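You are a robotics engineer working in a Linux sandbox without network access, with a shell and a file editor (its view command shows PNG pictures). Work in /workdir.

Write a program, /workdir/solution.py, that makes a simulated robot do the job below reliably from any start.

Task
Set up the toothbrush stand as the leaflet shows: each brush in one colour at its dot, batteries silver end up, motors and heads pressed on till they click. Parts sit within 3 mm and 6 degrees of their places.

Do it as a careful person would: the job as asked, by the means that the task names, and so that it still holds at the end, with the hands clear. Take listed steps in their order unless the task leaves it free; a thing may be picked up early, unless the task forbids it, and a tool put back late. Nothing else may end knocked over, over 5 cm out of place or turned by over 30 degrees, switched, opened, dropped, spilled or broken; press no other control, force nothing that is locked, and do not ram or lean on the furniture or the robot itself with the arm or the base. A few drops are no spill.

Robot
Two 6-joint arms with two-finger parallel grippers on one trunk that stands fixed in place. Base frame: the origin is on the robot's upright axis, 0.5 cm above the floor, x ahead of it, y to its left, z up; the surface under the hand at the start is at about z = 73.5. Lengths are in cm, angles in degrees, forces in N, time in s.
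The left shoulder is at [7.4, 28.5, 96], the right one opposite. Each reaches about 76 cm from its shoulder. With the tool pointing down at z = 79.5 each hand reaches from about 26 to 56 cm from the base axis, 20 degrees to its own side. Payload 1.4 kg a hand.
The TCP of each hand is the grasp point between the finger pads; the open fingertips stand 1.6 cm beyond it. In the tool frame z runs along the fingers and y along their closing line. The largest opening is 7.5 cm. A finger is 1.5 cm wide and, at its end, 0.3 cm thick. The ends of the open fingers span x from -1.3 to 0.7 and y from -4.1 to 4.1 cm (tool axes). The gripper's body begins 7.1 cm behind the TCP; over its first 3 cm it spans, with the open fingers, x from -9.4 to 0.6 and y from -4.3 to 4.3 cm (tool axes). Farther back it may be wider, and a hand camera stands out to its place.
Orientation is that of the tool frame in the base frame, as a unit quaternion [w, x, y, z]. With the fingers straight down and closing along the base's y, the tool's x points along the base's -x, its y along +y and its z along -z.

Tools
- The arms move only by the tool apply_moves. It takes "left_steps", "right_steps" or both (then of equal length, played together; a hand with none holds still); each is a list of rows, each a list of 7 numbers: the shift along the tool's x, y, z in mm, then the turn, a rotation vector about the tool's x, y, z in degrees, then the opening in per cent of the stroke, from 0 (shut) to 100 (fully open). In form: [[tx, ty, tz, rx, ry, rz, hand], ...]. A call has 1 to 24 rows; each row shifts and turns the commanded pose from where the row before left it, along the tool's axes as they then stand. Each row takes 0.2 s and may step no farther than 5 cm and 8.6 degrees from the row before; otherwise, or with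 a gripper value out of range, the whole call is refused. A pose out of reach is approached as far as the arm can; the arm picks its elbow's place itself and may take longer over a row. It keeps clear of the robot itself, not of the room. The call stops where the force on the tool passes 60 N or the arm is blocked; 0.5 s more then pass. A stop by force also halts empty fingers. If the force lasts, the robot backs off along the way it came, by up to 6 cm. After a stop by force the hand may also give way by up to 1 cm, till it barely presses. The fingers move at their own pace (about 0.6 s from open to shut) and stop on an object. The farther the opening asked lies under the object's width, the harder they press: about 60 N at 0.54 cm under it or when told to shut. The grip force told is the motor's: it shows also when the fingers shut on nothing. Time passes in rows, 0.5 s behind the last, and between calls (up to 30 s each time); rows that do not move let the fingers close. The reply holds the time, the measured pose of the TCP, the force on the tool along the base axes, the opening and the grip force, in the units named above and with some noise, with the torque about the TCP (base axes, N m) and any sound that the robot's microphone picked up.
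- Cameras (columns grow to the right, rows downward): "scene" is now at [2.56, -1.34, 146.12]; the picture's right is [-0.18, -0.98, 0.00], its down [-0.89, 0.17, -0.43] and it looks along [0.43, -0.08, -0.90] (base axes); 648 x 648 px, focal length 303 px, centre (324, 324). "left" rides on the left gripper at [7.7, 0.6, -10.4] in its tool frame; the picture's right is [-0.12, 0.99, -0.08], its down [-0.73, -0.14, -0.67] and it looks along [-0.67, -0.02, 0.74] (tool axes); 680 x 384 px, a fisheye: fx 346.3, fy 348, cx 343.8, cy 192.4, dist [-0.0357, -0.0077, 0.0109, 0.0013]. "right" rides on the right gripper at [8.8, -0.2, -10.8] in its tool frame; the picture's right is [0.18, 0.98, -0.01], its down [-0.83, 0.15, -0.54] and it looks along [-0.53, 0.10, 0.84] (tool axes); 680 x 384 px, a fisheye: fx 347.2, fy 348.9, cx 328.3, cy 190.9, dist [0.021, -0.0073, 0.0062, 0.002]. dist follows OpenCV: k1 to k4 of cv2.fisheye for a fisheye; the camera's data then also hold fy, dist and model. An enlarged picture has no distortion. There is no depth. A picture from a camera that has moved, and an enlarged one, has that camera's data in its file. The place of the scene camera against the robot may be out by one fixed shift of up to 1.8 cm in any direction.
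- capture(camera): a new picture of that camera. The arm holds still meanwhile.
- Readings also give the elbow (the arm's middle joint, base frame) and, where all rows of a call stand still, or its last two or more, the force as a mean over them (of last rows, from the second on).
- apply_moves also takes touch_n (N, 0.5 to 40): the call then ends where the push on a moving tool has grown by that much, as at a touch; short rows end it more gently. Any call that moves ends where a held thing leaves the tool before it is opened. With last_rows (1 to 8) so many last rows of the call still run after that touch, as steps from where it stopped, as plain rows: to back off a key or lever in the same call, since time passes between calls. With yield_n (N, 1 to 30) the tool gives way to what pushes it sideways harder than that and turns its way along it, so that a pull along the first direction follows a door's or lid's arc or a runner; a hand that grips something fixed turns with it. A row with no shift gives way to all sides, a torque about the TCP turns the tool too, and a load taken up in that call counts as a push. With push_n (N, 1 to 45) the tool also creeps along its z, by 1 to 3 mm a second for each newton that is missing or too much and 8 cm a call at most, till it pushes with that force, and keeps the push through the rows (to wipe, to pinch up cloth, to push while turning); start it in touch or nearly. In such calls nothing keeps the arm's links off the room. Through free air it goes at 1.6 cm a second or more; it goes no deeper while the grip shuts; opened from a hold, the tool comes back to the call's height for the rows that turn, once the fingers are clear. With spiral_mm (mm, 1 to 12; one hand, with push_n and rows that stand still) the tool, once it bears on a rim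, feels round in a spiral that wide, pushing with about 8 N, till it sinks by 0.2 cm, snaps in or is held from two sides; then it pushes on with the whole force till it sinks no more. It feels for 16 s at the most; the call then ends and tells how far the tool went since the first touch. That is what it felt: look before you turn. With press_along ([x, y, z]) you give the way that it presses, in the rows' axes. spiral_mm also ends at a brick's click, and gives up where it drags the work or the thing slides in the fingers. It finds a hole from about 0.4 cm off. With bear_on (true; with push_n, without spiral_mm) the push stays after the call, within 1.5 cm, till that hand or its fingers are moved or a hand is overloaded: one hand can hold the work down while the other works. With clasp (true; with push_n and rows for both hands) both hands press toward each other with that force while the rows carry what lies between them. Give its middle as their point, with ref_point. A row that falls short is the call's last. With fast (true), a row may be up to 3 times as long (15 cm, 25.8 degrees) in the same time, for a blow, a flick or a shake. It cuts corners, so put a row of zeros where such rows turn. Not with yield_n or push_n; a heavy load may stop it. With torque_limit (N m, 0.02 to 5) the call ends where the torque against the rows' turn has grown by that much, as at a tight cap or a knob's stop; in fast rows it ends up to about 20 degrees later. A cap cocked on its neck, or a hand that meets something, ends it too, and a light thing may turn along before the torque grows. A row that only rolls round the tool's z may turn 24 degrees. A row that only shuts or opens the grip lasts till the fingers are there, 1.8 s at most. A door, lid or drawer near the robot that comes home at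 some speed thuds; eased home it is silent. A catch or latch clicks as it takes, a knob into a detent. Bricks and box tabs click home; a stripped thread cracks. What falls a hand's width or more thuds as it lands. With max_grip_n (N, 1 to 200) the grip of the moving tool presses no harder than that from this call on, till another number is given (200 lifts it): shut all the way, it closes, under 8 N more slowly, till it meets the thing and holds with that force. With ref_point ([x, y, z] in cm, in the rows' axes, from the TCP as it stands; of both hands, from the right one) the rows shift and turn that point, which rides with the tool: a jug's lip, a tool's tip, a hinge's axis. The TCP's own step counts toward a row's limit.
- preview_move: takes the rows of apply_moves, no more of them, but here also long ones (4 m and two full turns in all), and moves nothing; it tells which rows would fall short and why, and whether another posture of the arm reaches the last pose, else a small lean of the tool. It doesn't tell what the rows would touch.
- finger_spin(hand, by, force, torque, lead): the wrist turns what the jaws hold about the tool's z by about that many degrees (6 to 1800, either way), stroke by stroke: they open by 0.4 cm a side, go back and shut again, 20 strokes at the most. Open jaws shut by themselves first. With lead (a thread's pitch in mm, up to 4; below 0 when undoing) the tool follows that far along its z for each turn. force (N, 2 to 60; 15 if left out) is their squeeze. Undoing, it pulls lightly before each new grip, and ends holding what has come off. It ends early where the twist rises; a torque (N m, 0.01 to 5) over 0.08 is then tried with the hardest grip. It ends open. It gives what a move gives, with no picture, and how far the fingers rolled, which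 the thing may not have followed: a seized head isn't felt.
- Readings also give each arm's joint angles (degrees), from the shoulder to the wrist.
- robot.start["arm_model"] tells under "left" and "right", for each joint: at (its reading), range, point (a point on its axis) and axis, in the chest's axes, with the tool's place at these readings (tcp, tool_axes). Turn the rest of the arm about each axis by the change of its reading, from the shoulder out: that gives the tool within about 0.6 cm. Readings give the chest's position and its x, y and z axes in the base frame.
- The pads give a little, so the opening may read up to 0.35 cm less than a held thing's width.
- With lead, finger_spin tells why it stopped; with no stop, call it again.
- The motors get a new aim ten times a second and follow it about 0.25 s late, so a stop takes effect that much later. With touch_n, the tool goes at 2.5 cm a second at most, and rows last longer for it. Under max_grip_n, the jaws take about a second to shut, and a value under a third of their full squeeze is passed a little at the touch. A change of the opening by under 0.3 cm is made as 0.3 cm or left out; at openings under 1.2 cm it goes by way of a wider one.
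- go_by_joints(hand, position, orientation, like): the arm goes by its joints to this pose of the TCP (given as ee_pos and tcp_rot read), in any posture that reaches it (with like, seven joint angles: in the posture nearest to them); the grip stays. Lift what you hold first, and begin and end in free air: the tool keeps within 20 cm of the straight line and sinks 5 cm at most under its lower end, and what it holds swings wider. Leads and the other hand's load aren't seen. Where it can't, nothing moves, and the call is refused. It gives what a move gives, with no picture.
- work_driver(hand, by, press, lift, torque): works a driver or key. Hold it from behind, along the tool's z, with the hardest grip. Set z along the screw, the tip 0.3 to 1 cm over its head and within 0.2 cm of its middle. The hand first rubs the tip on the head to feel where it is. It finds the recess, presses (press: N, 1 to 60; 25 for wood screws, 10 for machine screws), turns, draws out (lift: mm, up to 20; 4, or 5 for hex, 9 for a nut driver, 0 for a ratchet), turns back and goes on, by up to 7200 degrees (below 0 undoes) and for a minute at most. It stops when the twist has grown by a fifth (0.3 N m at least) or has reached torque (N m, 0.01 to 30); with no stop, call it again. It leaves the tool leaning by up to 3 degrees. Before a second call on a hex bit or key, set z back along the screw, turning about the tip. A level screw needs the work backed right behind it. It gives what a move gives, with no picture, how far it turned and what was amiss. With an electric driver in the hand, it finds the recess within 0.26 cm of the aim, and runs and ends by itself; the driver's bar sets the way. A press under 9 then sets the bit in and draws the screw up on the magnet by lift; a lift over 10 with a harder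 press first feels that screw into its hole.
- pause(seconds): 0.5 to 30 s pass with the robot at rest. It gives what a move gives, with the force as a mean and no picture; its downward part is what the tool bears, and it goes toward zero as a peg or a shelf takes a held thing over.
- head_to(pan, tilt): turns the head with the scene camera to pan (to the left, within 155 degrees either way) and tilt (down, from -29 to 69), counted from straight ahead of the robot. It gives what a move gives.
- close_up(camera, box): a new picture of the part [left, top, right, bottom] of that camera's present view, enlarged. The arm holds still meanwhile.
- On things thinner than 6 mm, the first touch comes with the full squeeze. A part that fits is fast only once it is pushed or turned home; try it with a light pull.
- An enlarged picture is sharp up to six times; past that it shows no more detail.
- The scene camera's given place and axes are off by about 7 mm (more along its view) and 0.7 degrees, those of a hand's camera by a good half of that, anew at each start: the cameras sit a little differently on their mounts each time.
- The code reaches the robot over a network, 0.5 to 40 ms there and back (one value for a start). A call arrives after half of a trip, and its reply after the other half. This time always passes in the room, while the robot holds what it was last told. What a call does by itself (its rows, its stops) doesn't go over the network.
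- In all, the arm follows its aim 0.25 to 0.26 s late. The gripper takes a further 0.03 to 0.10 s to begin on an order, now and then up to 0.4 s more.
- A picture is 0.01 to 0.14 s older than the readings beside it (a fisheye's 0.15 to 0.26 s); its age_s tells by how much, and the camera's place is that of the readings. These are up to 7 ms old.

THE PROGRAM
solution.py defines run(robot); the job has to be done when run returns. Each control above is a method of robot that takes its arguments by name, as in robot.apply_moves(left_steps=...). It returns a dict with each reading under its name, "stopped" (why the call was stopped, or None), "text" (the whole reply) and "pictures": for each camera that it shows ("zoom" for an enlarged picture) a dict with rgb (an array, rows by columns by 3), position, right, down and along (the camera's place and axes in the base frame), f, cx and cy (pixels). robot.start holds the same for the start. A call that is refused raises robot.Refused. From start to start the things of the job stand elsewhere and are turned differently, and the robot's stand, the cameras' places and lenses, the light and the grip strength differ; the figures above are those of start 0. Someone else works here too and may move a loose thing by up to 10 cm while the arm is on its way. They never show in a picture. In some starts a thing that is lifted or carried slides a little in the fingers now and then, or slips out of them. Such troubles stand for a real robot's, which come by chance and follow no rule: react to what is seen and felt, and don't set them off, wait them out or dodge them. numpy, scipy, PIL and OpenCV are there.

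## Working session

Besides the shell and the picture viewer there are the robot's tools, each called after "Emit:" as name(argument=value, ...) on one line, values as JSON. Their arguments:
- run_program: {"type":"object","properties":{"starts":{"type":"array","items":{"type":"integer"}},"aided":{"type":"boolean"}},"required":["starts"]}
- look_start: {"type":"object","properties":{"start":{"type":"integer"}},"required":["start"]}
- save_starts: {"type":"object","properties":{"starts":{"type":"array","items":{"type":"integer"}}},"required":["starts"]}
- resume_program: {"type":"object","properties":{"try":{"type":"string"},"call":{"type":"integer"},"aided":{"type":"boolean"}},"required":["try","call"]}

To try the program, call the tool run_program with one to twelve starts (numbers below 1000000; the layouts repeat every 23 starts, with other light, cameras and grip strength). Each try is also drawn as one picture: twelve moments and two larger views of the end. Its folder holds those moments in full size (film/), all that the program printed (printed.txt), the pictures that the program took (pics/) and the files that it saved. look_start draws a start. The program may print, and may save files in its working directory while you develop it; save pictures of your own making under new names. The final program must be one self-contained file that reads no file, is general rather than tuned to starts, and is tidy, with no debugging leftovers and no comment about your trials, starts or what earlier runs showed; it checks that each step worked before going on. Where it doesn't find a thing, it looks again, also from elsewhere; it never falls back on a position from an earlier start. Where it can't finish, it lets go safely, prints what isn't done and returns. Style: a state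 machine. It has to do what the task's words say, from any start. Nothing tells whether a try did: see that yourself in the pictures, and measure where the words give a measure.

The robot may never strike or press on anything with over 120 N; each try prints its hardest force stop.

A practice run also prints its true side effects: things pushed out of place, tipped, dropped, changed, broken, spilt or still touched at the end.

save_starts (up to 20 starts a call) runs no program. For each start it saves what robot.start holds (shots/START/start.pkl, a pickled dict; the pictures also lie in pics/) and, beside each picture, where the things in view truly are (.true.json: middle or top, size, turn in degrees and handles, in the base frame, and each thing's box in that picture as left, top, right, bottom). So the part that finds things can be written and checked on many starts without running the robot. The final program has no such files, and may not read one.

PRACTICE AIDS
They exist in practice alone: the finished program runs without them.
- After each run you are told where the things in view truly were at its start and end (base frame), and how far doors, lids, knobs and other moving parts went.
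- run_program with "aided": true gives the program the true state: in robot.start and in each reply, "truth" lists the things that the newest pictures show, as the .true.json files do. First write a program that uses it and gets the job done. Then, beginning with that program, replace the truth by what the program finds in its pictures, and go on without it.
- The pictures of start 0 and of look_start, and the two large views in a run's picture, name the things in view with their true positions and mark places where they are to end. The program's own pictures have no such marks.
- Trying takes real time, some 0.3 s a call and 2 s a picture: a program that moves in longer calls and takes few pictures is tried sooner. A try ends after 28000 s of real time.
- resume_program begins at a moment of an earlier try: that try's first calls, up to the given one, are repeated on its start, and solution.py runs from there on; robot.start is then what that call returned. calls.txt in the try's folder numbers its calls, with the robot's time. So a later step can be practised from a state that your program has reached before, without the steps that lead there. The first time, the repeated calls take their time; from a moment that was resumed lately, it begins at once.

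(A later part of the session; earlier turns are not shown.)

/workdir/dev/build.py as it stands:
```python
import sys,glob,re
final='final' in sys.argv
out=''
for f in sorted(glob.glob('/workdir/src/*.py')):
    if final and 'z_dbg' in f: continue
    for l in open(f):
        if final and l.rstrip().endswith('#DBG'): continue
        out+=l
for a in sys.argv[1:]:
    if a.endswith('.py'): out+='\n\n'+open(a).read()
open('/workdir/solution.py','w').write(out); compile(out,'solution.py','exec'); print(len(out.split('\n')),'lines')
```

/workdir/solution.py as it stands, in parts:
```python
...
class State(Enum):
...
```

Emit:
run_program(starts=[1056,1057,1074,1076,1077,1078,1079,1080])

```text
start 1056: the program ran to its end; ended at 1366 s after 943 calls; force stops 0; side effects: none; picture: runs/054_start1056/film.png
truly, at the start (base frame, cm): toothbrush stand middle [37.9, -6.5, 76.7], turned -93.0 degrees; blue brush handle middle [50.2, 14.4, 78.1], turned 70.0 degrees; battery middle [57.1, -33.7, 77.1], turned -170.0 degrees; red brush handle middle [56.4, 5.5, 78.1], turned 171.0 degrees; battery middle [62.1, -36.1, 77.1], turned 126.0 degrees; green brush handle middle [51.1, -10.3, 78.1], turned -137.0 degrees; battery middle [47.2, -43.8, 77.1], turned 79.0 degrees; yellow rinsing beaker middle [41.4, -42.0, 78.8], turned -37.0 degrees; teal toothpaste tube middle [31.5, -35.7, 80.2], turned 39.0 degrees; blue brush motor middle [43.0, 21.7, 76.0], turned 161.0 degrees; blue brush head middle [49.2, -28.4, 78.5], turned -112.0 degrees; red brush motor middle [59.0, 25.5, 76.0], turned -3.0 degrees; red brush head middle [52.2, -24.9, 78.5], turned -85.0 degrees; green brush motor middle [35.4, 20.3, 76.0], turned 170.0 degrees; green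 brush head middle [50.5, -36.5, 78.5], turned -88.0 degrees; spares holder middle [47.8, -30.1, 75.7], turned -97.0 degrees
truly, at the end (base frame, cm): toothbrush stand middle [38.0, -6.4, 76.7], turned -93.0 degrees; blue brush handle middle [38.4, -2.2, 79.6], turned 43.0 degrees; red brush handle middle [38.1, -7.6, 79.6], turned 165.0 degrees; green brush handle middle [37.8, -13.0, 79.6], turned -139.0 degrees; battery middle [38.1, -7.7, 81.8], turned 90.0 degrees; yellow rinsing beaker middle [38.7, 4.1, 80.3], turned 40.0 degrees; teal toothpaste tube middle [37.5, -18.1, 81.7], turned -93.0 degrees; blue brush motor middle [38.4, -2.2, 85.5], turned 50.0 degrees; blue brush head middle [38.3, -2.2, 90.4], turned -94.0 degrees; red brush motor middle [38.1, -7.6, 85.5], turned 129.0 degrees; red brush head middle [38.0, -7.6, 90.4], turned -93.0 degrees; green brush motor middle [37.8, -13.0, 85.5], turned 24.0 degrees; green brush head middle [37.7, -13.0, 90.4], turned -94.0 degrees; spares holder middle [47.8, -30.1, 75.7], turned -97.0 degrees
The stand is set up.

start 1057: the program ran to its end; ended at 1621 s after 1025 calls; force stops 0; side effects: none; picture: runs/054_start1057/film.png
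truly, at the start (base frame, cm): toothbrush stand middle [35.5, 20.4, 75.4], turned -37.0 degrees; blue brush handle middle [0.5, 56.7, 76.8], turned -36.0 degrees; battery middle [27.1, 17.1, 75.8], turned 14.0 degrees; red brush handle middle [34.5, -9.3, 76.8], turned -91.0 degrees; battery middle [41.7, 26.4, 75.8], turned -96.0 degrees; green brush handle middle [46.5, 23.0, 76.8], turned -82.0 degrees; battery middle [64.6, -8.9, 75.8], turned -64.0 degrees; yellow rinsing beaker middle [33.7, 59.4, 77.5], turned -155.0 degrees; teal toothpaste tube middle [70.3, 11.2, 78.9], turned -153.0 degrees; blue brush motor middle [19.3, 59.5, 74.6], turned 4.0 degrees; blue brush head middle [56.5, -0.2, 77.2], turned -63.0 degrees; red brush motor middle [38.3, 40.0, 74.6], turned -97.0 degrees; red brush head middle [56.8, 3.0, 77.2], turned -87.0 degrees; green brush motor middle [20.0, 47.9, 74.6], turned 10.0 degrees; green brush head middle [61.2, -1.0, 77.2], turned -66.0 degrees; bathroom door lever middle [51.8, -62.5, 101.4], turned to -0.0 degrees (shut 0.0, open 40.0)
truly, at the end (base frame, cm): toothbrush stand middle [35.5, 20.4, 75.4], turned -37.0 degrees; blue brush handle middle [32.2, 23.1, 78.3], turned -72.0 degrees; red brush handle middle [36.6, 19.9, 78.3], turned -90.0 degrees; green brush handle middle [41.0, 16.7, 78.3], turned -80.0 degrees; yellow rinsing beaker middle [27.0, 26.9, 79.0], turned -12.0 degrees; teal toothpaste tube middle [45.2, 13.6, 80.4], turned 143.0 degrees; blue brush motor middle [32.2, 23.1, 84.3], turned 162.0 degrees; blue brush head middle [32.1, 23.0, 89.2], turned -37.0 degrees; red brush motor middle [36.6, 19.9, 84.3], turned 156.0 degrees; red brush head middle [36.5, 19.8, 89.2], turned -36.0 degrees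; green brush motor middle [41.0, 16.7, 84.3], turned 147.0 degrees; green brush head middle [40.9, 16.5, 89.2], turned -35.0 degrees; toothbrush leaflet middle [58.5, 42.4, 87.6], turned -53.0 degrees
truly, parts that move: bathroom door lever turns from 0 (shut) to 40 (open) degrees: -0 at the start, -0 to -0 on the way, -0 at the end
The stand is set up.

start 1074: the program ran to its end; ended at 1573 s after 1038 calls; force stops 0; side effects: none; picture: runs/054_start1074/film.png
truly, at the start (base frame, cm): toothbrush stand middle [45.5, -6.0, 75.1], turned -125.0 degrees; blue brush handle middle [63.9, 30.8, 76.5], turned 3.0 degrees; battery middle [27.3, -30.9, 75.5], turned -57.0 degrees; red brush handle middle [41.7, 34.8, 76.5], turned 68.0 degrees; battery middle [43.4, -49.0, 75.5], turned 26.0 degrees; green brush handle middle [56.0, 34.7, 76.5], turned 89.0 degrees; battery middle [40.6, -23.2, 75.5], turned 52.0 degrees; yellow rinsing beaker middle [31.3, -44.1, 77.2], turned 103.0 degrees; teal toothpaste tube middle [31.5, -24.2, 78.7], turned -17.0 degrees; blue brush motor middle [65.3, 22.3, 74.4], turned 34.0 degrees; blue brush head middle [55.3, -34.9, 76.9], turned -59.0 degrees; red brush motor middle [57.0, 15.7, 74.4], turned 24.0 degrees; red brush head middle [56.1, -38.7, 76.9], turned -91.0 degrees; green brush motor middle [46.2, 23.8, 74.4], turned 76.0 degrees; green brush head middle [53.7, -41.8, 76.9], turned -85.0 degrees; spares holder middle [52.9, -37.4, 74.1], turned -95.0 degrees
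truly, at the end (base frame, cm): toothbrush stand middle [45.5, -6.0, 75.1], turned -125.0 degrees; blue brush handle middle [48.2, -2.6, 78.1], turned -32.0 degrees; red brush handle middle [45.0, -7.1, 78.1], turned 54.0 degrees; green brush handle middle [41.8, -11.6, 78.1], turned 82.0 degrees; yellow rinsing beaker middle [52.0, 2.8, 78.8], turned -153.0 degrees; teal toothpaste tube middle [38.9, -15.7, 80.2], turned 55.0 degrees; blue brush motor middle [48.2, -2.6, 84.1], turned 133.0 degrees; blue brush head middle [48.1, -2.5, 89.1], turned -126.0 degrees; red brush motor middle [45.0, -7.1, 84.1], turned 158.0 degrees; red brush head middle [44.9, -7.0, 89.1], turned -125.0 degrees; green brush motor middle [41.8, -11.6, 84.1], turned 106.0 degrees; green brush head middle [41.7, -11.5, 89.1], turned -125.0 degrees; spares holder middle [52.9, -37.4, 74.1], turned -95.0 degrees
approach: the green motor isn't where it was
The stand is set up.

start 1076: the program ran to its end; ended at 1572 s after 1074 calls; force stops 0; side effects: none; picture: runs/054_start1076/film.png
truly, at the start (base frame, cm): toothbrush stand middle [36.2, 1.5, 75.7], turned -101.0 degrees; blue brush handle middle [53.0, 31.4, 77.2], turned -139.0 degrees; battery middle [59.5, -28.8, 76.2], turned 65.0 degrees; red brush handle middle [40.8, 30.3, 77.2], turned 42.0 degrees; battery middle [30.0, -27.2, 76.2], turned -176.0 degrees; green brush handle middle [52.0, 19.8, 77.2], turned 90.0 degrees; battery middle [62.9, -31.1, 76.2], turned -139.0 degrees; yellow rinsing beaker middle [47.6, -13.0, 77.9], turned -4.0 degrees; teal toothpaste tube middle [23.9, -7.9, 79.4], turned -24.0 degrees; blue brush motor middle [47.3, 37.9, 75.0], turned 131.0 degrees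; blue brush head middle [45.5, -35.6, 77.6], turned -97.0 degrees; red brush motor middle [57.5, 11.3, 75.0], turned -143.0 degrees; red brush head middle [44.1, -26.7, 77.6], turned -93.0 degrees; green brush motor middle [43.2, 22.0, 75.0], turned 178.0 degrees; green brush head middle [46.9, -32.9, 77.6], turned -82.0 degrees; spares holder middle [43.9, -31.5, 74.8], turned -92.0 degrees
truly, at the end (base frame, cm): toothbrush stand middle [36.2, 1.5, 75.7], turned -101.0 degrees; blue brush handle middle [37.3, 5.7, 78.8], turned 180.0 degrees; battery middle [35.1, -5.2, 81.0], turned 111.0 degrees; red brush handle middle [36.2, 0.2, 78.8], turned 29.0 degrees; battery middle [36.2, 0.2, 81.0], turned -170.0 degrees; green brush handle middle [35.1, -5.2, 78.8], turned 88.0 degrees; yellow rinsing beaker middle [38.5, 12.3, 79.5], turned 34.0 degrees; teal toothpaste tube middle [34.1, -10.3, 80.9], turned -102.0 degrees; blue brush motor middle [37.3, 5.7, 84.9], turned 54.0 degrees; blue brush head middle [37.2, 5.8, 89.9], turned -101.0 degrees; red brush motor middle [36.2, 0.2, 84.9], turned -130.0 degrees; red brush head middle [36.1, 0.3, 89.9], turned -101.0 degrees; green brush motor middle [35.1, -5.2, 84.9], turned 23.0 degrees; green brush head middle [35.0, -5.2, 89.9], turned -102.0 degrees; spares holder middle [43.9, -31.5, 74.8], turned -92.0 degrees
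The stand is set up.

start 1077: the program ran to its end; ended at 1263 s after 856 calls; force stops 0; side effects: none; picture: runs/054_start1077/film.png
truly, at the start (base frame, cm): toothbrush stand middle [34.7, -7.1, 75.3], turned -79.0 degrees; blue brush handle middle [45.0, 12.0, 76.8], turned 173.0 degrees; battery middle [34.4, -45.6, 75.7], turned 170.0 degrees; red brush handle middle [33.4, 36.6, 76.8], turned -25.0 degrees; battery middle [53.6, -53.6, 75.7], turned 103.0 degrees; green brush handle middle [52.6, -9.8, 76.8], turned 34.0 degrees; battery middle [46.2, -23.3, 75.7], turned -126.0 degrees; yellow rinsing beaker middle [44.9, -45.2, 77.5], turned -102.0 degrees; teal toothpaste tube middle [58.6, -46.1, 79.0], turned 125.0 degrees; blue brush motor middle [43.5, 25.0, 76.8], turned -62.0 degrees; blue brush head middle [54.1, -28.9, 77.2], turned -83.0 degrees; red brush motor middle [30.7, 15.8, 74.6], turned -52.0 degrees; red brush head middle [56.6, -31.6, 77.2], turned -96.0 degrees; green brush motor middle [37.5, 26.4, 74.6], turned 62.0 degrees; green brush head middle [55.2, -37.2, 77.2], turned -51.0 degrees; toothbrush leaflet middle [66.8, 1.4, 85.9], turned -83.0 degrees
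truly, at the end (base frame, cm): toothbrush stand middle [34.6, -7.0, 75.3], turned -79.0 degrees; blue brush handle middle [34.0, -2.7, 78.4], turned 141.0 degrees; battery middle [35.0, -8.2, 80.7], turned 179.0 degrees; red brush handle middle [35.0, -8.2, 78.4], turned -16.0 degrees; battery middle [34.0, -2.6, 80.7], turned 155.0 degrees; green brush handle middle [36.1, -13.7, 78.4], turned 33.0 degrees; battery middle [36.1, -13.7, 80.7], turned -129.0 degrees; yellow rinsing beaker middle [32.8, 3.9, 79.1], turned -14.0 degrees; teal toothpaste tube middle [37.1, -18.9, 80.6], turned -79.0 degrees; blue brush motor middle [34.0, -2.7, 84.5], turned -104.0 degrees; blue brush head middle [33.9, -2.7, 89.6], turned -80.0 degrees; red brush motor middle [35.0, -8.2, 84.5], turned -44.0 degrees; red brush head middle [34.9, -8.2, 89.6], turned -79.0 degrees; green brush motor middle [36.1, -13.7, 84.5], turned 119.0 degrees; green brush head middle [36.0, -13.8, 89.6], turned -80.0 degrees; spares holder middle [53.0, -34.5, 74.3], turned -81.0 degrees
The stand is set up.

start 1078: the program ran to its end; ended at 1571 s after 1030 calls; force stops 0; side effects: none; picture: runs/054_start1078/film.png
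truly, at the start (base frame, cm): toothbrush stand middle [37.9, -3.6, 75.6], turned 69.0 degrees; blue brush handle middle [72.6, 36.9, 77.0], turned -168.0 degrees; battery middle [24.5, -31.6, 76.0], turned 33.0 degrees; red brush handle middle [33.9, 35.9, 77.0], turned -52.0 degrees; battery middle [41.3, -27.8, 76.0], turned -56.0 degrees; green brush handle middle [55.2, 10.0, 77.0], turned 80.0 degrees; battery middle [40.2, -21.7, 76.0], turned -145.0 degrees; yellow rinsing beaker middle [22.6, -21.1, 77.7], turned -119.0 degrees; teal toothpaste tube middle [52.0, -12.0, 79.1], turned 155.0 degrees; blue brush motor middle [60.0, 18.6, 74.9], turned 33.0 degrees; blue brush head middle [54.9, -34.0, 77.4], turned -90.0 degrees; red brush motor middle [39.8, 17.9, 74.9], turned -88.0 degrees; red brush head middle [54.9, -38.2, 77.4], turned -90.0 degrees; green brush motor middle [42.1, 27.8, 74.9], turned 134.0 degrees; green brush head middle [55.0, -29.9, 77.4], turned -90.0 degrees; spares holder middle [52.3, -34.0, 74.7], turned -90.0 degrees
truly, at the end (base frame, cm): toothbrush stand middle [37.9, -3.6, 75.6], turned 69.0 degrees; blue brush handle middle [36.2, -7.5, 78.5], turned 136.0 degrees; red brush handle middle [38.0, -2.6, 78.5], turned -104.0 degrees; battery middle [36.2, -7.4, 80.7], turned -15.0 degrees; green brush handle middle [39.9, 2.4, 78.5], turned 81.0 degrees; battery middle [38.0, -2.6, 80.7], turned -149.0 degrees; yellow rinsing beaker middle [34.0, -13.3, 79.2], turned -162.0 degrees; teal toothpaste tube middle [41.6, 7.1, 80.5], turned 69.0 degrees; blue brush motor middle [36.2, -7.5, 84.2], turned -26.0 degrees; blue brush head middle [36.3, -7.5, 89.0], turned 70.0 degrees; red brush motor middle [38.0, -2.6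, 84.2], turned -39.0 degrees; red brush head middle [38.2, -2.6, 89.0], turned 69.0 degrees; green brush motor middle [39.9, 2.4, 84.2], turned -110.0 degrees; green brush head middle [40.0, 2.4, 89.0], turned 71.0 degrees; spares holder middle [52.2, -34.0, 74.7], turned -91.0 degrees
The stand is set up.

start 1079: the program ran to its end; ended at 1377 s after 926 calls; force stops 0; side effects: none; picture: runs/054_start1079/film.png
truly, at the start (base frame, cm): toothbrush stand middle [37.9, -6.5, 76.7], turned -93.0 degrees; blue brush handle middle [50.2, 14.4, 78.1], turned 70.0 degrees; battery middle [57.1, -33.7, 77.1], turned -170.0 degrees; red brush handle middle [56.4, 5.5, 78.1], turned 171.0 degrees; battery middle [62.1, -36.1, 77.1], turned 126.0 degrees; green brush handle middle [51.1, -10.3, 78.1], turned -137.0 degrees; battery middle [47.2, -43.8, 77.1], turned 79.0 degrees; yellow rinsing beaker middle [41.4, -42.0, 78.8], turned -37.0 degrees; teal toothpaste tube middle [31.5, -35.7, 80.2], turned 39.0 degrees; blue brush motor middle [43.0, 21.7, 76.0], turned 161.0 degrees; blue brush head middle [49.2, -28.4, 78.5], turned -112.0 degrees; red brush motor middle [59.0, 25.5, 76.0], turned -3.0 degrees; red brush head middle [52.2, -24.9, 78.5], turned -85.0 degrees; green brush motor middle [35.4, 20.3, 76.0], turned 170.0 degrees; green brush head middle [50.5, -36.5, 78.5], turned -88.0 degrees; spares holder middle [47.8, -30.1, 75.7], turned -97.0 degrees
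truly, at the end (base frame, cm): toothbrush stand middle [37.9, -6.5, 76.7], turned -93.0 degrees; blue brush handle middle [38.4, -2.3, 79.6], turned 47.0 degrees; red brush handle middle [38.1, -7.7, 79.6], turned 160.0 degrees; green brush handle middle [37.8, -13.1, 79.6], turned -126.0 degrees; yellow rinsing beaker middle [38.7, 4.1, 80.3], turned 38.0 degrees; teal toothpaste tube middle [37.5, -18.1, 81.7], turned -93.0 degrees; blue brush motor middle [38.4, -2.3, 85.5], turned 53.0 degrees; blue brush head middle [38.2, -2.2, 90.4], turned -94.0 degrees; red brush motor middle [38.1, -7.7, 85.5], turned 120.0 degrees; red brush head middle [38.0, -7.6, 90.4], turned -93.0 degrees; green brush motor middle [37.8, -13.1, 85.5], turned 23.0 degrees; green brush head middle [37.7, -13.1, 90.4], turned -94.0 degrees; spares holder middle [47.8, -30.1, 75.7], turned -97.0 degrees
The stand is set up.

start 1080: the program ran to its end; ended at 812 s after 422 calls; force stops 0; side effects: none; picture: runs/054_start1080/film.png
truly, at the start (base frame, cm): toothbrush stand middle [35.5, 20.4, 75.4], turned -37.0 degrees; blue brush handle middle [0.5, 56.7, 76.8], turned -36.0 degrees; battery middle [27.0, 17.1, 75.8], turned 14.0 degrees; red brush handle middle [34.5, -9.2, 76.8], turned -91.0 degrees; battery middle [41.7, 26.4, 75.8], turned -96.0 degrees; green brush handle middle [46.5, 23.0, 76.8], turned -82.0 degrees; battery middle [64.7, -8.8, 75.8], turned -64.0 degrees; yellow rinsing beaker middle [33.7, 59.4, 77.5], turned -155.0 degrees; teal toothpaste tube middle [70.3, 11.2, 78.9], turned -153.0 degrees; blue brush motor middle [19.3, 59.5, 74.6], turned 4.0 degrees; blue brush head middle [56.5, -0.1, 77.2], turned -62.0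 degrees; red brush motor middle [38.3, 40.1, 74.6], turned -97.0 degrees; red brush head middle [56.8, 3.0, 77.2], turned -87.0 degrees; green brush motor middle [20.0, 47.9, 74.6], turned 10.0 degrees; green brush head middle [61.2, -1.0, 77.2], turned -66.0 degrees; bathroom door lever middle [51.8, -62.5, 101.4], turned to -0.0 degrees (shut 0.0, open 40.0)
truly, at the end (base frame, cm): toothbrush stand middle [35.5, 20.4, 75.4], turned -37.0 degrees; blue brush handle middle [0.5, 56.7, 76.8], turned -36.0 degrees; battery middle [27.0, 17.1, 75.8], turned 14.0 degrees; red brush handle middle [36.5, 19.9, 78.3], turned -70.0 degrees; battery middle [41.7, 26.4, 75.8], turned -96.0 degrees; green brush handle middle [40.9, 16.7, 78.3], turned -79.0 degrees; battery middle [64.7, -8.8, 75.8], turned -64.0 degrees; yellow rinsing beaker middle [33.7, 59.4, 77.5], turned -155.0 degrees; teal toothpaste tube middle [70.3, 11.2, 78.9], turned -153.0 degrees; blue brush motor middle [19.3, 59.5, 74.6], turned 4.0 degrees; blue brush head middle [56.5, -0.1, 77.2], turned -62.0 degrees; red brush motor middle [38.3, 40.1, 74.6], turned -97.0 degrees; red brush head middle [56.8, 3.0, 77.2], turned -87.0 degrees; green brush motor middle [20.0, 47.9, 74.6], turned 10.0 degrees; green brush head middle [61.2, -1.0, 77.2], turned -66.0 degrees; toothbrush leaflet middle [58.5, 42.3, 87.6], turned -53.0 degrees
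truly, parts that move: bathroom door lever turns from 0 (shut) to 40 (open) degrees: -0 at the start, -0 to -0 on the way, -0 at the end
Not done: blue handle, blue motor, blue head, red motor, red head, green motor, green head, battery, battery, battery, tube, beaker
```

```bash
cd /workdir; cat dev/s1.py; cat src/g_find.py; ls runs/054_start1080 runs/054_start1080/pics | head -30
```

```text
def STOP(job):
    if not job.world or not job.leg: return False
    m = next(p for p in job.world.parts if p.kind is MOTOR and p.colour == 'blue')
    return job.state is State.CHOOSE and (m.state == 'home' or m.state == 'loose' and m.legs and m.middle[0] < 55)


# ------------------------------------------------------ finding loose parts

def open_map(view):
    """The pixels that the robot doesn't hide."""
    if view.open is None:
        step = max(4, round(view.f[0] / 90))
        uv = np.stack(np.meshgrid(*(np.arange(step / 2, n, step) for n in view.size)), -1)
        hidden = np.isfinite(cast(view.screens, view.eye, view.rays(uv.reshape(-1, 2)))[0]).reshape(uv.shape[:2])
        view.open = cv2.resize(cv2.dilate(hidden.astype(np.float32), np.ones((3, 3))), tuple(view.size)) < 0.5
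    return view.open


def colour_masks(view, colour):
    """The pixels that plainly show a colour, and those that may."""
    if colour != "black":
        return paint_map(view) == PAINT_ID[colour]
    if view.dark is None:
        light = cv2.GaussianBlur(tone(LINEAR)[view.rgb.max(2)], (0, 0), 0.9)
        small = cv2.resize(light, None, fx=90 / view.f[0], fy=90 / view.f[0], interpolation=cv2.INTER_AREA)
        ground = cv2.resize(cv2.morphologyEx(small, cv2.MORPH_CLOSE, np.ones((13, 13))), tuple(view.size))
        view.dark = np.array([light < ground - 0.6, light < ground - 0.42]) & (paint_map(view)[0] == 0) & open_map(view)
    return view.dark


def lying(part, middle, course):
    """The pose of a part on its side, with its top pointing along course."""
    R = about(2, course) @ about(1, 90 * DEG) @ about(2, 90 * DEG if part.kind is TUBE else 0)
    return frame(R, middle - part.scale * part.kind.patch * R[:, 2])


def slid(part, eye, ray, level=60):
    """The part's pose with its middle brought onto a line of sight; a rise counts level times as much as a level shift."""
    steep = ray * [1, 1, level]
    return shifted(part.pose, eye + ray * ((part.middle - eye) @ steep) / (ray @ steep) - part.middle)


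class Patch:
    """The pixels of one colour around a line of sight, as seen square on."""
    HALF = 40

    def __init__(self, view, colour, point, width):
        self.eye, self.axes = view.eye, turn_onto(UP, point - view.eye)
        self.step = width / norm(point - view.eye) / (2 * self.HALF)
        ticks = np.arange(-self.HALF, self.HALF + 1) * self.step
        grid = np.stack([*np.meshgrid(ticks, ticks), np.ones((len(ticks),) * 2)], -1)
        uv = view.project(view.eye + grid @ self.axes.T).astype(np.float32)
        self.mask, faint, seen = (cv2.remap(m.view(np.uint8), uv, None, cv2.INTER_NEAREST)
                                  for m in (*colour_masks(view, colour), open_map(view)))
        self.seen = seen | self.mask
        self.faint = cv2.morphologyEx(faint & self.seen, cv2.MORPH_CLOSE, np.ones((3, 3)))

    def lay(self, part, slack):
        """Slides the part, nearly level, by up to slack cells, to cover the colour best. Returns the overlap, 0 to 1."""
        image = np.zeros_like(self.mask)
        lumps = [((part.point(P) - self.eye) @ self.axes, paint) for s in part.shapes for P, paint in s.lumps]
        for P, paint in sorted(lumps, key=lambda lump: -lump[0][:, 2].mean()):
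            outline = cv2.convexHull(np.int32(16 * (P[:, :2] / P[:, 2:] / self.step + self.HALF)))
            cv2.fillConvexPoly(image, outline, int(paint), shift=4)
        image = image[slack:-slack, slack:-slack]
        own = np.uint8(image == PAINT_ID[part.colour])
        rim = cv2.dilate(np.uint8(image > 0), np.ones((7, 7))) - own
        hit, spill, shown = (cv2.matchTemplate(a, b, cv2.TM_CCORR)
                             for a, b in ((self.faint, own), (self.mask, rim), (self.seen, own)))
        overlap = hit / (np.maximum(shown, 0.75 * own.sum()) + spill + 4)
        row, column = np.unravel_index(overlap.argmax(), overlap.shape)
        now = (part.middle - self.eye) @ self.axes
        part.pose = slid(part, self.eye, self.axes @ (now / now[2] + self.step * np.array([column - slack, row - slack, 0])))
        return float(overlap.max())


def resting(part, sideways, upward=0.1):
    """The leeway of a part that rests on a level top."""
    return leeway([sideways, sideways, upward], [0.3, 0.3, 15] if part.upright else [2, 2, 10])


@dataclass(eq=False)
class Glimpse:
    """One reading of a patch of colour in a view."""
    merit: float
    part: Part
    view: View
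    blob: tuple


def glimpses(view, colour, stand, known, on_table):
    """The parts of one colour that a view seems to show, besides the known ones."""
    table, scale, found = stand.pose[2, 3], stand.scale, []
    for pixels in sorted(blobs(colour_masks(view, colour)[0]), key=len, reverse=True)[:25]:
        uv = pixels.mean(0)
        if np.mean(cast(known, view.eye, view.rays(pixels[::1 + len(pixels) // 60]))[1] == PAINT_ID[colour]) > 0.4:
            continue
        for kind in KINDS_OF[colour]:
            point = view.on_level(uv, table + kind.patch)
            size = len(pixels) * view.pixel_size(point) ** 2 / (2 * kind.radius * kind.length)
            if not (0.08 < size < 2.2 and view.rays(uv)[2] < -0.3 and on_table(point)):
                continue
            part, patch = Part(kind, colour, None, scale), Patch(view, colour, point, 2.1 * kind.length)
            foot = table + scale * HOLDER_TOP * (kind is HEAD)
            spot = view.on_level(uv, foot + scale * kind.patch) * [1, 1, 0] + foot * UP
            for poses in ([frame(about(2, a * DEG), spot) for a in range(0, 180, 20 if kind is TUBE else 180)],
                          [lying(part, view.on_level(uv, table + scale * kind.radius), a * DEG) for a in range(0, 360, 24)]):
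                part, tries = copy.copy(part), []
                for part.pose in poses:
                    tries.append((patch.lay(part, 12), part.pose))
                part.pose = max(tries, key=lambda t: t[0])[1]
                overlap = patch.lay(part, 3)
                if overlap > 0.5:
                    fit = Fit().loosen(part, resting(part, 0.5)).watch([view], [part], [stand, *known])
                    merit = overlap * fit.solve(narrowing(view, point, 0.55, 3)).share(part)
                    found.append(Glimpse(merit - (0.25 if part.upright or kind is MOTOR else 0.33), part, view, (view, *uv)))
    return [glimpse for glimpse in found if glimpse.merit > 0]


LEAFLET_WIDTH, LEAFLET_SLANT, LEAFLET_LEAN = 42, 0.78, 36 * DEG    # the slant is given in widths


def slopes_on(views, plane):
    """How plainly the brightness rises along the columns and the rows of a grid of points, in the mean of some views."""
    sums, count = 0, 1
    for view in views:
        glare = cv2.erode(view.rgb.min(2), np.ones((9, 9))) >= 235
        flat, seen = spread_on(plane, view, tone(view.level(1).mean(2)), open_map(view) & ~glare)
        slope = np.array(np.gradient(cv2.GaussianBlur(flat, (0, 0), 1.0))[::-1])
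        sums, count = sums + seen * slope / (np.hypot(*slope) + 0.03), count + seen
    return sums / count


def print_on(views, plane):
    """How densely a grid of points is covered with thin dark lines, in the mean of some views."""
    sums, count = 0, 1
    for view in views:
        ink = cv2.morphologyEx(tone(view.level(1).mean(2)), cv2.MORPH_BLACKHAT, np.ones((9, 9))) > 0.12
        density = np.minimum(cv2.GaussianBlur(np.float32(ink), (0, 0), view.f[0] / 30) * 7, 1)
        flat, seen = spread_on(plane, view, density, open_map(view))
        sums, count = sums + seen * flat, count + seen
    return sums / count


def spread_on(plane, view, image, usable):
    """What an image of the view shows at a grid of points, and which of them fall on its usable pixels."""
    uv = view.project(plane).astype(np.float32)
    seen = cv2.remap(np.float32(usable), uv, None, cv2.INTER_NEAREST)
    return cv2.remap(image, uv, None, cv2.INTER_LINEAR), cv2.erode(seen, np.ones((5, 5)))


def leaflet_foot(views, stand):
    """The middle of the leaflet's foot, with x pointing back: a long bright edge behind the stand, with print over it."""
    cell, half, heights = 0.5, 110, (6, 13, 20)
    ticks = np.arange(-half, half + 1) * cell
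    plane = np.stack([*np.meshgrid(ticks, ticks), np.zeros((len(ticks),) * 2)], -1) + stand.pose[:3, 3]
    maps = np.array([*slopes_on(views, plane), *(print_on(views, plane + h * UP) for h in heights)])
    maps[:2, (np.abs(stand.local(plane)[..., :2]) < (17, 9)).all(2)] = 0
    best = (0.08, None)
    for course in np.arange(-80, 81, 1.5) * DEG:
        T = frame(about(2, course), stand.pose[:3, 3])
        at = np.float32((plane - T[:3, 3]) @ T[:2, :3].T / cell + half)
        turned = [cv2.blur(cv2.remap(m, at, None, cv2.INTER_LINEAR), (1, int(LEAFLET_WIDTH / cell))) for m in maps]
        printed = [np.roll(m, -round(h * math.tan(LEAFLET_LEAN) / cell), 1) for m, h in zip(turned[2:], heights)]
        score = (turned[0] * T[0, 0] + turned[1] * T[1, 0]) * np.prod(np.abs(printed), 0) ** (1 / len(printed))
        score *= (ticks > 8) / (1 + (ticks[:, None] / 25) ** 4)
        row, column = np.unravel_index(score.argmax(), score.shape)
        best = max(best, (score.max(), T @ frame(p=[ticks[column], ticks[row], 0])), key=lambda found: found[0])
    log('leaflet', best[0], None if best[1] is None else (best[1][:2, 3], bearing(best[1][:, 0]) / DEG))  #DBG
    return best[1]


def find_leaflet(views, stand):
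    """The leaflet's sheet as a list of one body or none; its z runs up the sheet, and its scale is its width."""
    foot = leaflet_foot(views, stand)
    if foot is None:
        return []
    sheet, across = foot @ frame(about(1, LEAFLET_LEAN)), np.arange(-30, 30, 0.3)
    y, z = np.meshgrid(across, np.arange(0, 16, 0.3))
    rise = slopes_on(views, apply(sheet, np.stack([0 * y, y, z], -1)))[0].mean(0)
    scores = (rise[:, None] - rise) * (np.abs(across - across[:, None] - LEAFLET_WIDTH) < 5.5)
    right, left = across[list(np.unravel_index(scores.argmax(), scores.shape))]
    log('sheet', right, left, scores.max(), rise.max(), rise.min())  #DBG
    card = Hull(corners(0.004, 1, LEAFLET_SLANT), "white")
    return [Body([card], sheet @ frame(p=[0, (left + right) / 2, 0]), left - right)]


def shows(view, part, others):
    """Whether the part's colour is where it should be in a view: True, False, or None if the view can't tell."""
    points = part.point(np.outer(part.kind.patch * np.array([0.5, 0.8, 1.2, 1.5]), UP))
    uv, away = view.project(points), np.linalg.norm(points - view.eye, axis=1)
    end_on = abs(unit(points[0] - view.eye) @ part.axis) > 0.95
    if end_on or not view.inside(uv, 8).all() or view.pixel_size(points[0]) > 0.17:
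        return None
    u, v = uv.round().astype(int).T
    if not open_map(view)[v, u].all() or (cast(others, view.eye, unit(points - view.eye))[0] < away).any():
        return None
    r = math.ceil(0.8 / view.pixel_size(points[0]))
    mask = colour_masks(view, part.colour)[1]
    return sum(mask[max(b - r, 0):b + r, max(a - r, 0):a + r].any() for a, b in zip(u, v)) >= 2


def looked_over(views, point):
    """Whether two of some views were taken to see the table around a point."""
    return sum(view.focus is not None and norm((view.focus - point)[:2]) < 12 for view in views) > 1


def census(views, wanted, known, stand, leaflet, shoulders):
    """Looks in some views for the wanted parts, and sets those that it finds where it finds them.
    A part that shows but faintly stays missing till that place has been looked over."""
    def on_table(p):
        if cast(leaflet, view.eye, unit(p - view.eye)[None])[0] < norm(p - view.eye):
            return False
        return p[0] > -12 and min(norm((p - s)[:2]) for s in shoulders) < 85

    def clash(a, b):
        return norm((a.middle - b.middle)[:2]) < 0.9 * (a.kind.radius + b.kind.radius) + 0.3

    def alike(a, b):
        return ((a.kind, a.colour) == (b.kind, b.colour) and a.axis @ b.axis > 0.85
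                and norm(a.middle - b.middle) < 0.9 + 0.5 * a.kind.radius)

    def score(lead):
        """What speaks for a part, from patches that no other part explains, less the views that speak against it."""
        backing = [g for g in groups[lead] if g.blob not in explained]
        return sum(max((g.merit for g in backing if g.view is v), default=0) for v in views) - 0.3 * against[lead]

    seen = []
    for view, colour in itertools.product(views, sorted({part.colour for part in wanted})):
        if colour not in view.glimpses:
            view.glimpses[colour] = glimpses(view, colour, stand, known, on_table)
        seen += view.glimpses[colour]
    groups = {lead: [g for g in seen if alike(g.part, lead.part)] for lead in seen}
    against = {lead: [shows(v, lead.part, [stand, *known, *leaflet]) for v in views].count(False)
               for lead, group in groups.items() if lead.merit >= max(g.merit for g in group)}
    taken, explained = list(known), set()
    while against and max(map(score, against)) > 0.15:
        lead = max(against, key=score)
        found, group = copy.copy(lead.part), groups[lead]
        weights = [g.merit * (unit(g.part.middle - g.view.eye)[2] / g.view.pixel_size(g.part.middle)) ** 2 for g in group]
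        found.pose = shifted(found.pose, np.average([g.part.middle for g in group], 0, weights) - found.middle)
        part = next((p for p in wanted if p not in taken and (p.kind, p.colour) == (found.kind, found.colour)), None)
        log('census', found, score(lead), found.middle, found.upright, part is not None)  #DBG
        if part and not any(clash(found, other) for other in taken):
            sure = score(lead) > 0.7 or looked_over(views, found.middle) or part.sought > 1
            part.pose, part.scale, part.state = found.pose, found.scale, "loose" if sure else "missing"
            taken.append(part)
        if any(alike(found, other) for other in taken):
            explained |= {g.blob for g in group}
        del against[lead]
runs/054_start1080:
calls.txt
film
film.png
pics
printed.txt
solution.py

runs/054_start1080/pics:
000_left.json
000_left.png
000_right.json
000_right.png
000_scene.json
000_scene.png
007_left.json
007_left.png
010_left.json
010_left.png
012_left.json
012_left.png
015_left.json
015_left.png
017_left.json
017_left.png
020_left.json
020_left.png
022_left.json
022_left.png
025_left.json
```

View /workdir/runs/054_start1080/film.png

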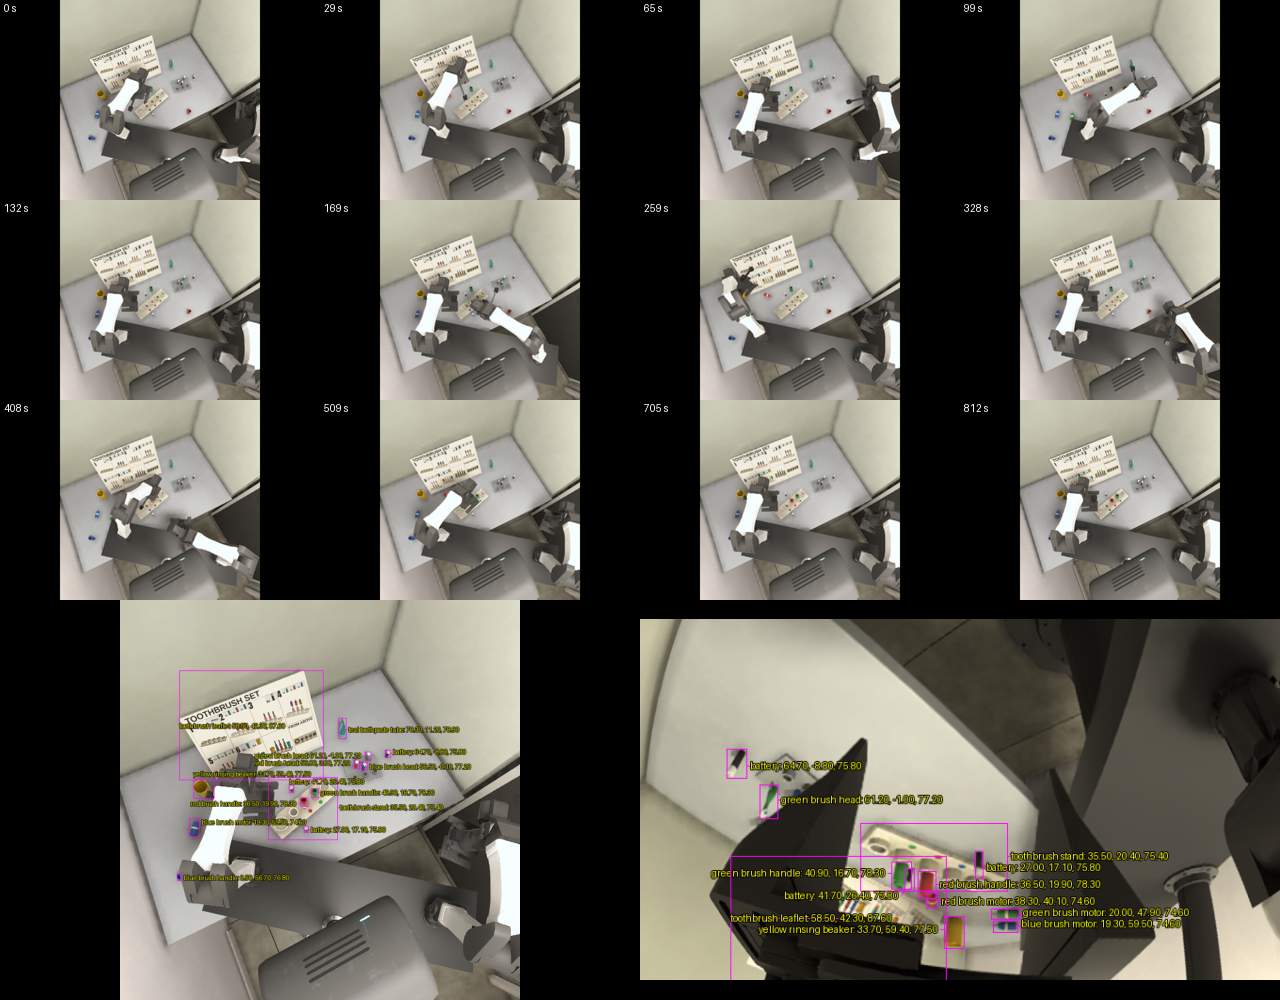

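```bash
cd /workdir && cat > dev/s3.py <<'EOF'
def STOP(job):
    return job.state in (State.SEARCH, State.APPROACH)
EOF
python3 dev/build.py dev/s3.py
```

```text
3118 lines
```

Emit:
run_program(starts=[1080,1057,1103,1126], aided=true)

```text
start 1080: the program ran to its end; ended at 178 s after 77 calls; force stops 0; side effects: none; picture: runs/055_start1080/film.png
truly, at the start (base frame, cm): toothbrush stand middle [35.5, 20.4, 75.4], turned -37.0 degrees; blue brush handle middle [0.5, 56.7, 76.8], turned -36.0 degrees; battery middle [27.0, 17.1, 75.8], turned 14.0 degrees; red brush handle middle [34.5, -9.2, 76.8], turned -91.0 degrees; battery middle [41.7, 26.4, 75.8], turned -96.0 degrees; green brush handle middle [46.5, 23.0, 76.8], turned -82.0 degrees; battery middle [64.7, -8.8, 75.8], turned -64.0 degrees; yellow rinsing beaker middle [33.7, 59.4, 77.5], turned -155.0 degrees; teal toothpaste tube middle [70.3, 11.2, 78.9], turned -153.0 degrees; blue brush motor middle [19.3, 59.5, 74.6], turned 4.0 degrees; blue brush head middle [56.5, -0.1, 77.2], turned -62.0 degrees; red brush motor middle [38.3, 40.1, 74.6], turned -97.0 degrees; red brush head middle [56.8, 3.0, 77.2], turned -87.0 degrees; green brush motor middle [20.0, 47.9, 74.6], turned 10.0 degrees; green brush head middle [61.2, -1.0, 77.2], turned -66.0 degrees; bathroom door lever middle [51.8, -62.5, 101.4], turned to -0.0 degrees (shut 0.0, open 40.0)
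truly, at the end (base frame, cm): toothbrush stand middle [35.5, 20.4, 75.4], turned -37.0 degrees; blue brush handle middle [0.5, 56.7, 76.8], turned -36.0 degrees; battery middle [27.0, 17.1, 75.8], turned 14.0 degrees; red brush handle middle [34.5, -9.2, 76.8], turned -91.0 degrees; battery middle [41.7, 26.4, 75.8], turned -96.0 degrees; green brush handle middle [46.5, 23.0, 76.8], turned -82.0 degrees; battery middle [64.7, -8.8, 75.8], turned -64.0 degrees; yellow rinsing beaker middle [33.7, 59.4, 77.5], turned -155.0 degrees; teal toothpaste tube middle [70.3, 11.2, 78.9], turned -153.0 degrees; blue brush motor middle [19.3, 59.5, 74.6], turned 4.0 degrees; blue brush head middle [56.5, -0.1, 77.2], turned -62.0 degrees; red brush motor middle [38.3, 40.1, 74.6], turned -97.0 degrees; red brush head middle [56.8, 3.0, 77.2], turned -87.0 degrees; green brush motor middle [20.0, 47.9, 74.6], turned 10.0 degrees; green brush head middle [61.2, -1.0, 77.2], turned -66.0 degrees; toothbrush leaflet middle [58.5, 42.3, 87.6], turned -53.0 degrees
truly, parts that move: bathroom door lever turns from 0 (shut) to 40 (open) degrees: -0 at the start, -0 to -0 on the way, -0 at the end

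start 1057: the program ran to its end; ended at 179 s after 78 calls; force stops 0; side effects: none; picture: runs/055_start1057/film.png
truly, at the start (base frame, cm): toothbrush stand middle [35.5, 20.4, 75.4], turned -37.0 degrees; blue brush handle middle [0.5, 56.7, 76.8], turned -36.0 degrees; battery middle [27.1, 17.1, 75.8], turned 14.0 degrees; red brush handle middle [34.5, -9.3, 76.8], turned -91.0 degrees; battery middle [41.7, 26.4, 75.8], turned -96.0 degrees; green brush handle middle [46.5, 23.0, 76.8], turned -82.0 degrees; battery middle [64.6, -8.9, 75.8], turned -64.0 degrees; yellow rinsing beaker middle [33.7, 59.4, 77.5], turned -155.0 degrees; teal toothpaste tube middle [70.3, 11.2, 78.9], turned -153.0 degrees; blue brush motor middle [19.3, 59.5, 74.6], turned 4.0 degrees; blue brush head middle [56.5, -0.2, 77.2], turned -63.0 degrees; red brush motor middle [38.3, 40.0, 74.6], turned -97.0 degrees; red brush head middle [56.8, 3.0, 77.2], turned -87.0 degrees; green brush motor middle [20.0, 47.9, 74.6], turned 10.0 degrees; green brush head middle [61.2, -1.0, 77.2], turned -66.0 degrees; bathroom door lever middle [51.8, -62.5, 101.4], turned to -0.0 degrees (shut 0.0, open 40.0)
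truly, at the end (base frame, cm): toothbrush stand middle [35.5, 20.4, 75.4], turned -37.0 degrees; blue brush handle middle [0.5, 56.7, 76.8], turned -36.0 degrees; battery middle [27.1, 17.1, 75.8], turned 14.0 degrees; red brush handle middle [34.5, -9.3, 76.8], turned -91.0 degrees; battery middle [41.7, 26.4, 75.8], turned -96.0 degrees; green brush handle middle [46.5, 23.0, 76.8], turned -82.0 degrees; battery middle [64.6, -8.9, 75.8], turned -64.0 degrees; yellow rinsing beaker middle [33.7, 59.4, 77.5], turned -155.0 degrees; teal toothpaste tube middle [70.3, 11.2, 78.9], turned -153.0 degrees; blue brush motor middle [19.3, 59.5, 74.6], turned 4.0 degrees; blue brush head middle [56.5, -0.2, 77.2], turned -63.0 degrees; red brush motor middle [38.3, 40.0, 74.6], turned -97.0 degrees; red brush head middle [56.8, 3.0, 77.2], turned -87.0 degrees; green brush motor middle [20.0, 47.9, 74.6], turned 10.0 degrees; green brush head middle [61.2, -1.0, 77.2], turned -66.0 degrees; toothbrush leaflet middle [58.5, 42.3, 87.6], turned -53.0 degrees
truly, parts that move: bathroom door lever turns from 0 (shut) to 40 (open) degrees: -0 at the start, -0 to -0 on the way, -0 at the end

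start 1103: the program ran to its end; ended at 167 s after 75 calls; force stops 0; side effects: none; picture: runs/055_start1103/film.png
truly, at the start (base frame, cm): toothbrush stand middle [35.5, 20.4, 75.4], turned -37.0 degrees; blue brush handle middle [0.5, 56.7, 76.8], turned -36.0 degrees; battery middle [27.1, 17.1, 75.8], turned 14.0 degrees; red brush handle middle [34.5, -9.3, 76.8], turned -91.0 degrees; battery middle [41.7, 26.4, 75.8], turned -96.0 degrees; green brush handle middle [46.5, 23.0, 76.8], turned -82.0 degrees; battery middle [64.6, -8.9, 75.8], turned -64.0 degrees; yellow rinsing beaker middle [33.7, 59.4, 77.5], turned -155.0 degrees; teal toothpaste tube middle [70.3, 11.2, 78.9], turned -153.0 degrees; blue brush motor middle [19.3, 59.5, 74.6], turned 4.0 degrees; blue brush head middle [56.5, -0.2, 77.2], turned -63.0 degrees; red brush motor middle [38.3, 40.0, 74.6], turned -97.0 degrees; red brush head middle [56.8, 3.0, 77.2], turned -87.0 degrees; green brush motor middle [20.0, 47.9, 74.6], turned 10.0 degrees; green brush head middle [61.2, -1.0, 77.2], turned -66.0 degrees; bathroom door lever middle [51.8, -62.5, 101.4], turned to -0.0 degrees (shut 0.0, open 40.0)
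truly, at the end (base frame, cm): toothbrush stand middle [35.5, 20.4, 75.4], turned -37.0 degrees; blue brush handle middle [0.5, 56.7, 76.8], turned -36.0 degrees; battery middle [27.1, 17.1, 75.8], turned 14.0 degrees; red brush handle middle [34.5, -9.3, 76.8], turned -91.0 degrees; battery middle [41.7, 26.4, 75.8], turned -96.0 degrees; green brush handle middle [46.5, 23.0, 76.8], turned -82.0 degrees; battery middle [64.6, -8.9, 75.8], turned -64.0 degrees; yellow rinsing beaker middle [33.7, 59.4, 77.5], turned -155.0 degrees; teal toothpaste tube middle [70.3, 11.2, 78.9], turned -153.0 degrees; blue brush motor middle [19.3, 59.5, 74.6], turned 4.0 degrees; blue brush head middle [56.5, -0.2, 77.2], turned -63.0 degrees; red brush motor middle [38.3, 40.0, 74.6], turned -97.0 degrees; red brush head middle [56.8, 3.0, 77.2], turned -87.0 degrees; green brush motor middle [20.0, 47.9, 74.6], turned 10.0 degrees; green brush head middle [61.2, -1.0, 77.2], turned -66.0 degrees; toothbrush leaflet middle [58.5, 42.3, 87.6], turned -53.0 degrees
truly, parts that move: bathroom door lever turns from 0 (shut) to 40 (open) degrees: -0 at the start, -0 to -0 on the way, -0 at the end

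start 1126: the program ran to its end; ended at 151 s after 72 calls; force stops 0; side effects: none; picture: runs/055_start1126/film.png
truly, at the start (base frame, cm): toothbrush stand middle [39.5, -10.7, 75.4], turned -82.0 degrees; blue brush handle middle [40.4, 39.7, 76.8], turned -81.0 degrees; battery middle [31.2, -7.0, 75.8], turned -31.0 degrees; red brush handle middle [58.9, -43.6, 76.8], turned -122.0 degrees; battery middle [48.2, -10.8, 75.8], turned -141.0 degrees; green brush handle middle [49.1, -16.6, 76.8], turned -127.0 degrees; battery middle [39.5, -52.0, 75.8], turned -109.0 degrees; yellow rinsing beaker middle [19.9, -30.5, 77.5], turned 157.0 degrees; teal toothpaste tube middle [64.0, 16.5, 78.9], turned 162.0 degrees; blue brush motor middle [55.7, 28.5, 74.6], turned -41.0 degrees; blue brush head middle [39.9, -40.1, 77.2], turned -107.0 degrees; red brush motor middle [55.4, 1.2, 74.6], turned -142.0 degrees; red brush head middle [42.3, -38.0, 77.2], turned -132.0 degrees; green brush motor middle [48.0, 19.8, 74.6], turned -35.0 degrees; green brush head middle [42.6, -44.0, 77.2], turned -111.0 degrees; spares holder middle [40.1, -39.8, 74.4], turned -106.0 degrees
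truly, at the end (base frame, cm): toothbrush stand middle [39.5, -10.7, 75.4], turned -82.0 degrees; blue brush handle middle [40.4, 39.7, 76.8], turned -81.0 degrees; battery middle [31.2, -7.0, 75.8], turned -31.0 degrees; red brush handle middle [58.9, -43.6, 76.8], turned -122.0 degrees; battery middle [48.2, -10.8, 75.8], turned -141.0 degrees; green brush handle middle [49.1, -16.6, 76.8], turned -127.0 degrees; battery middle [39.5, -52.0, 75.8], turned -109.0 degrees; yellow rinsing beaker middle [19.9, -30.5, 77.5], turned 157.0 degrees; teal toothpaste tube middle [64.0, 16.5, 78.9], turned 162.0 degrees; blue brush motor middle [55.7, 28.5, 74.6], turned -41.0 degrees; blue brush head middle [39.9, -40.1, 77.2], turned -107.0 degrees; red brush motor middle [55.4, 1.2, 74.6], turned -142.0 degrees; red brush head middle [42.3, -38.0, 77.2], turned -132.0 degrees; green brush motor middle [48.0, 19.8, 74.6], turned -35.0 degrees; green brush head middle [42.6, -44.0, 77.2], turned -111.0 degrees; spares holder middle [40.1, -39.8, 74.4], turned -106.0 degrees
```

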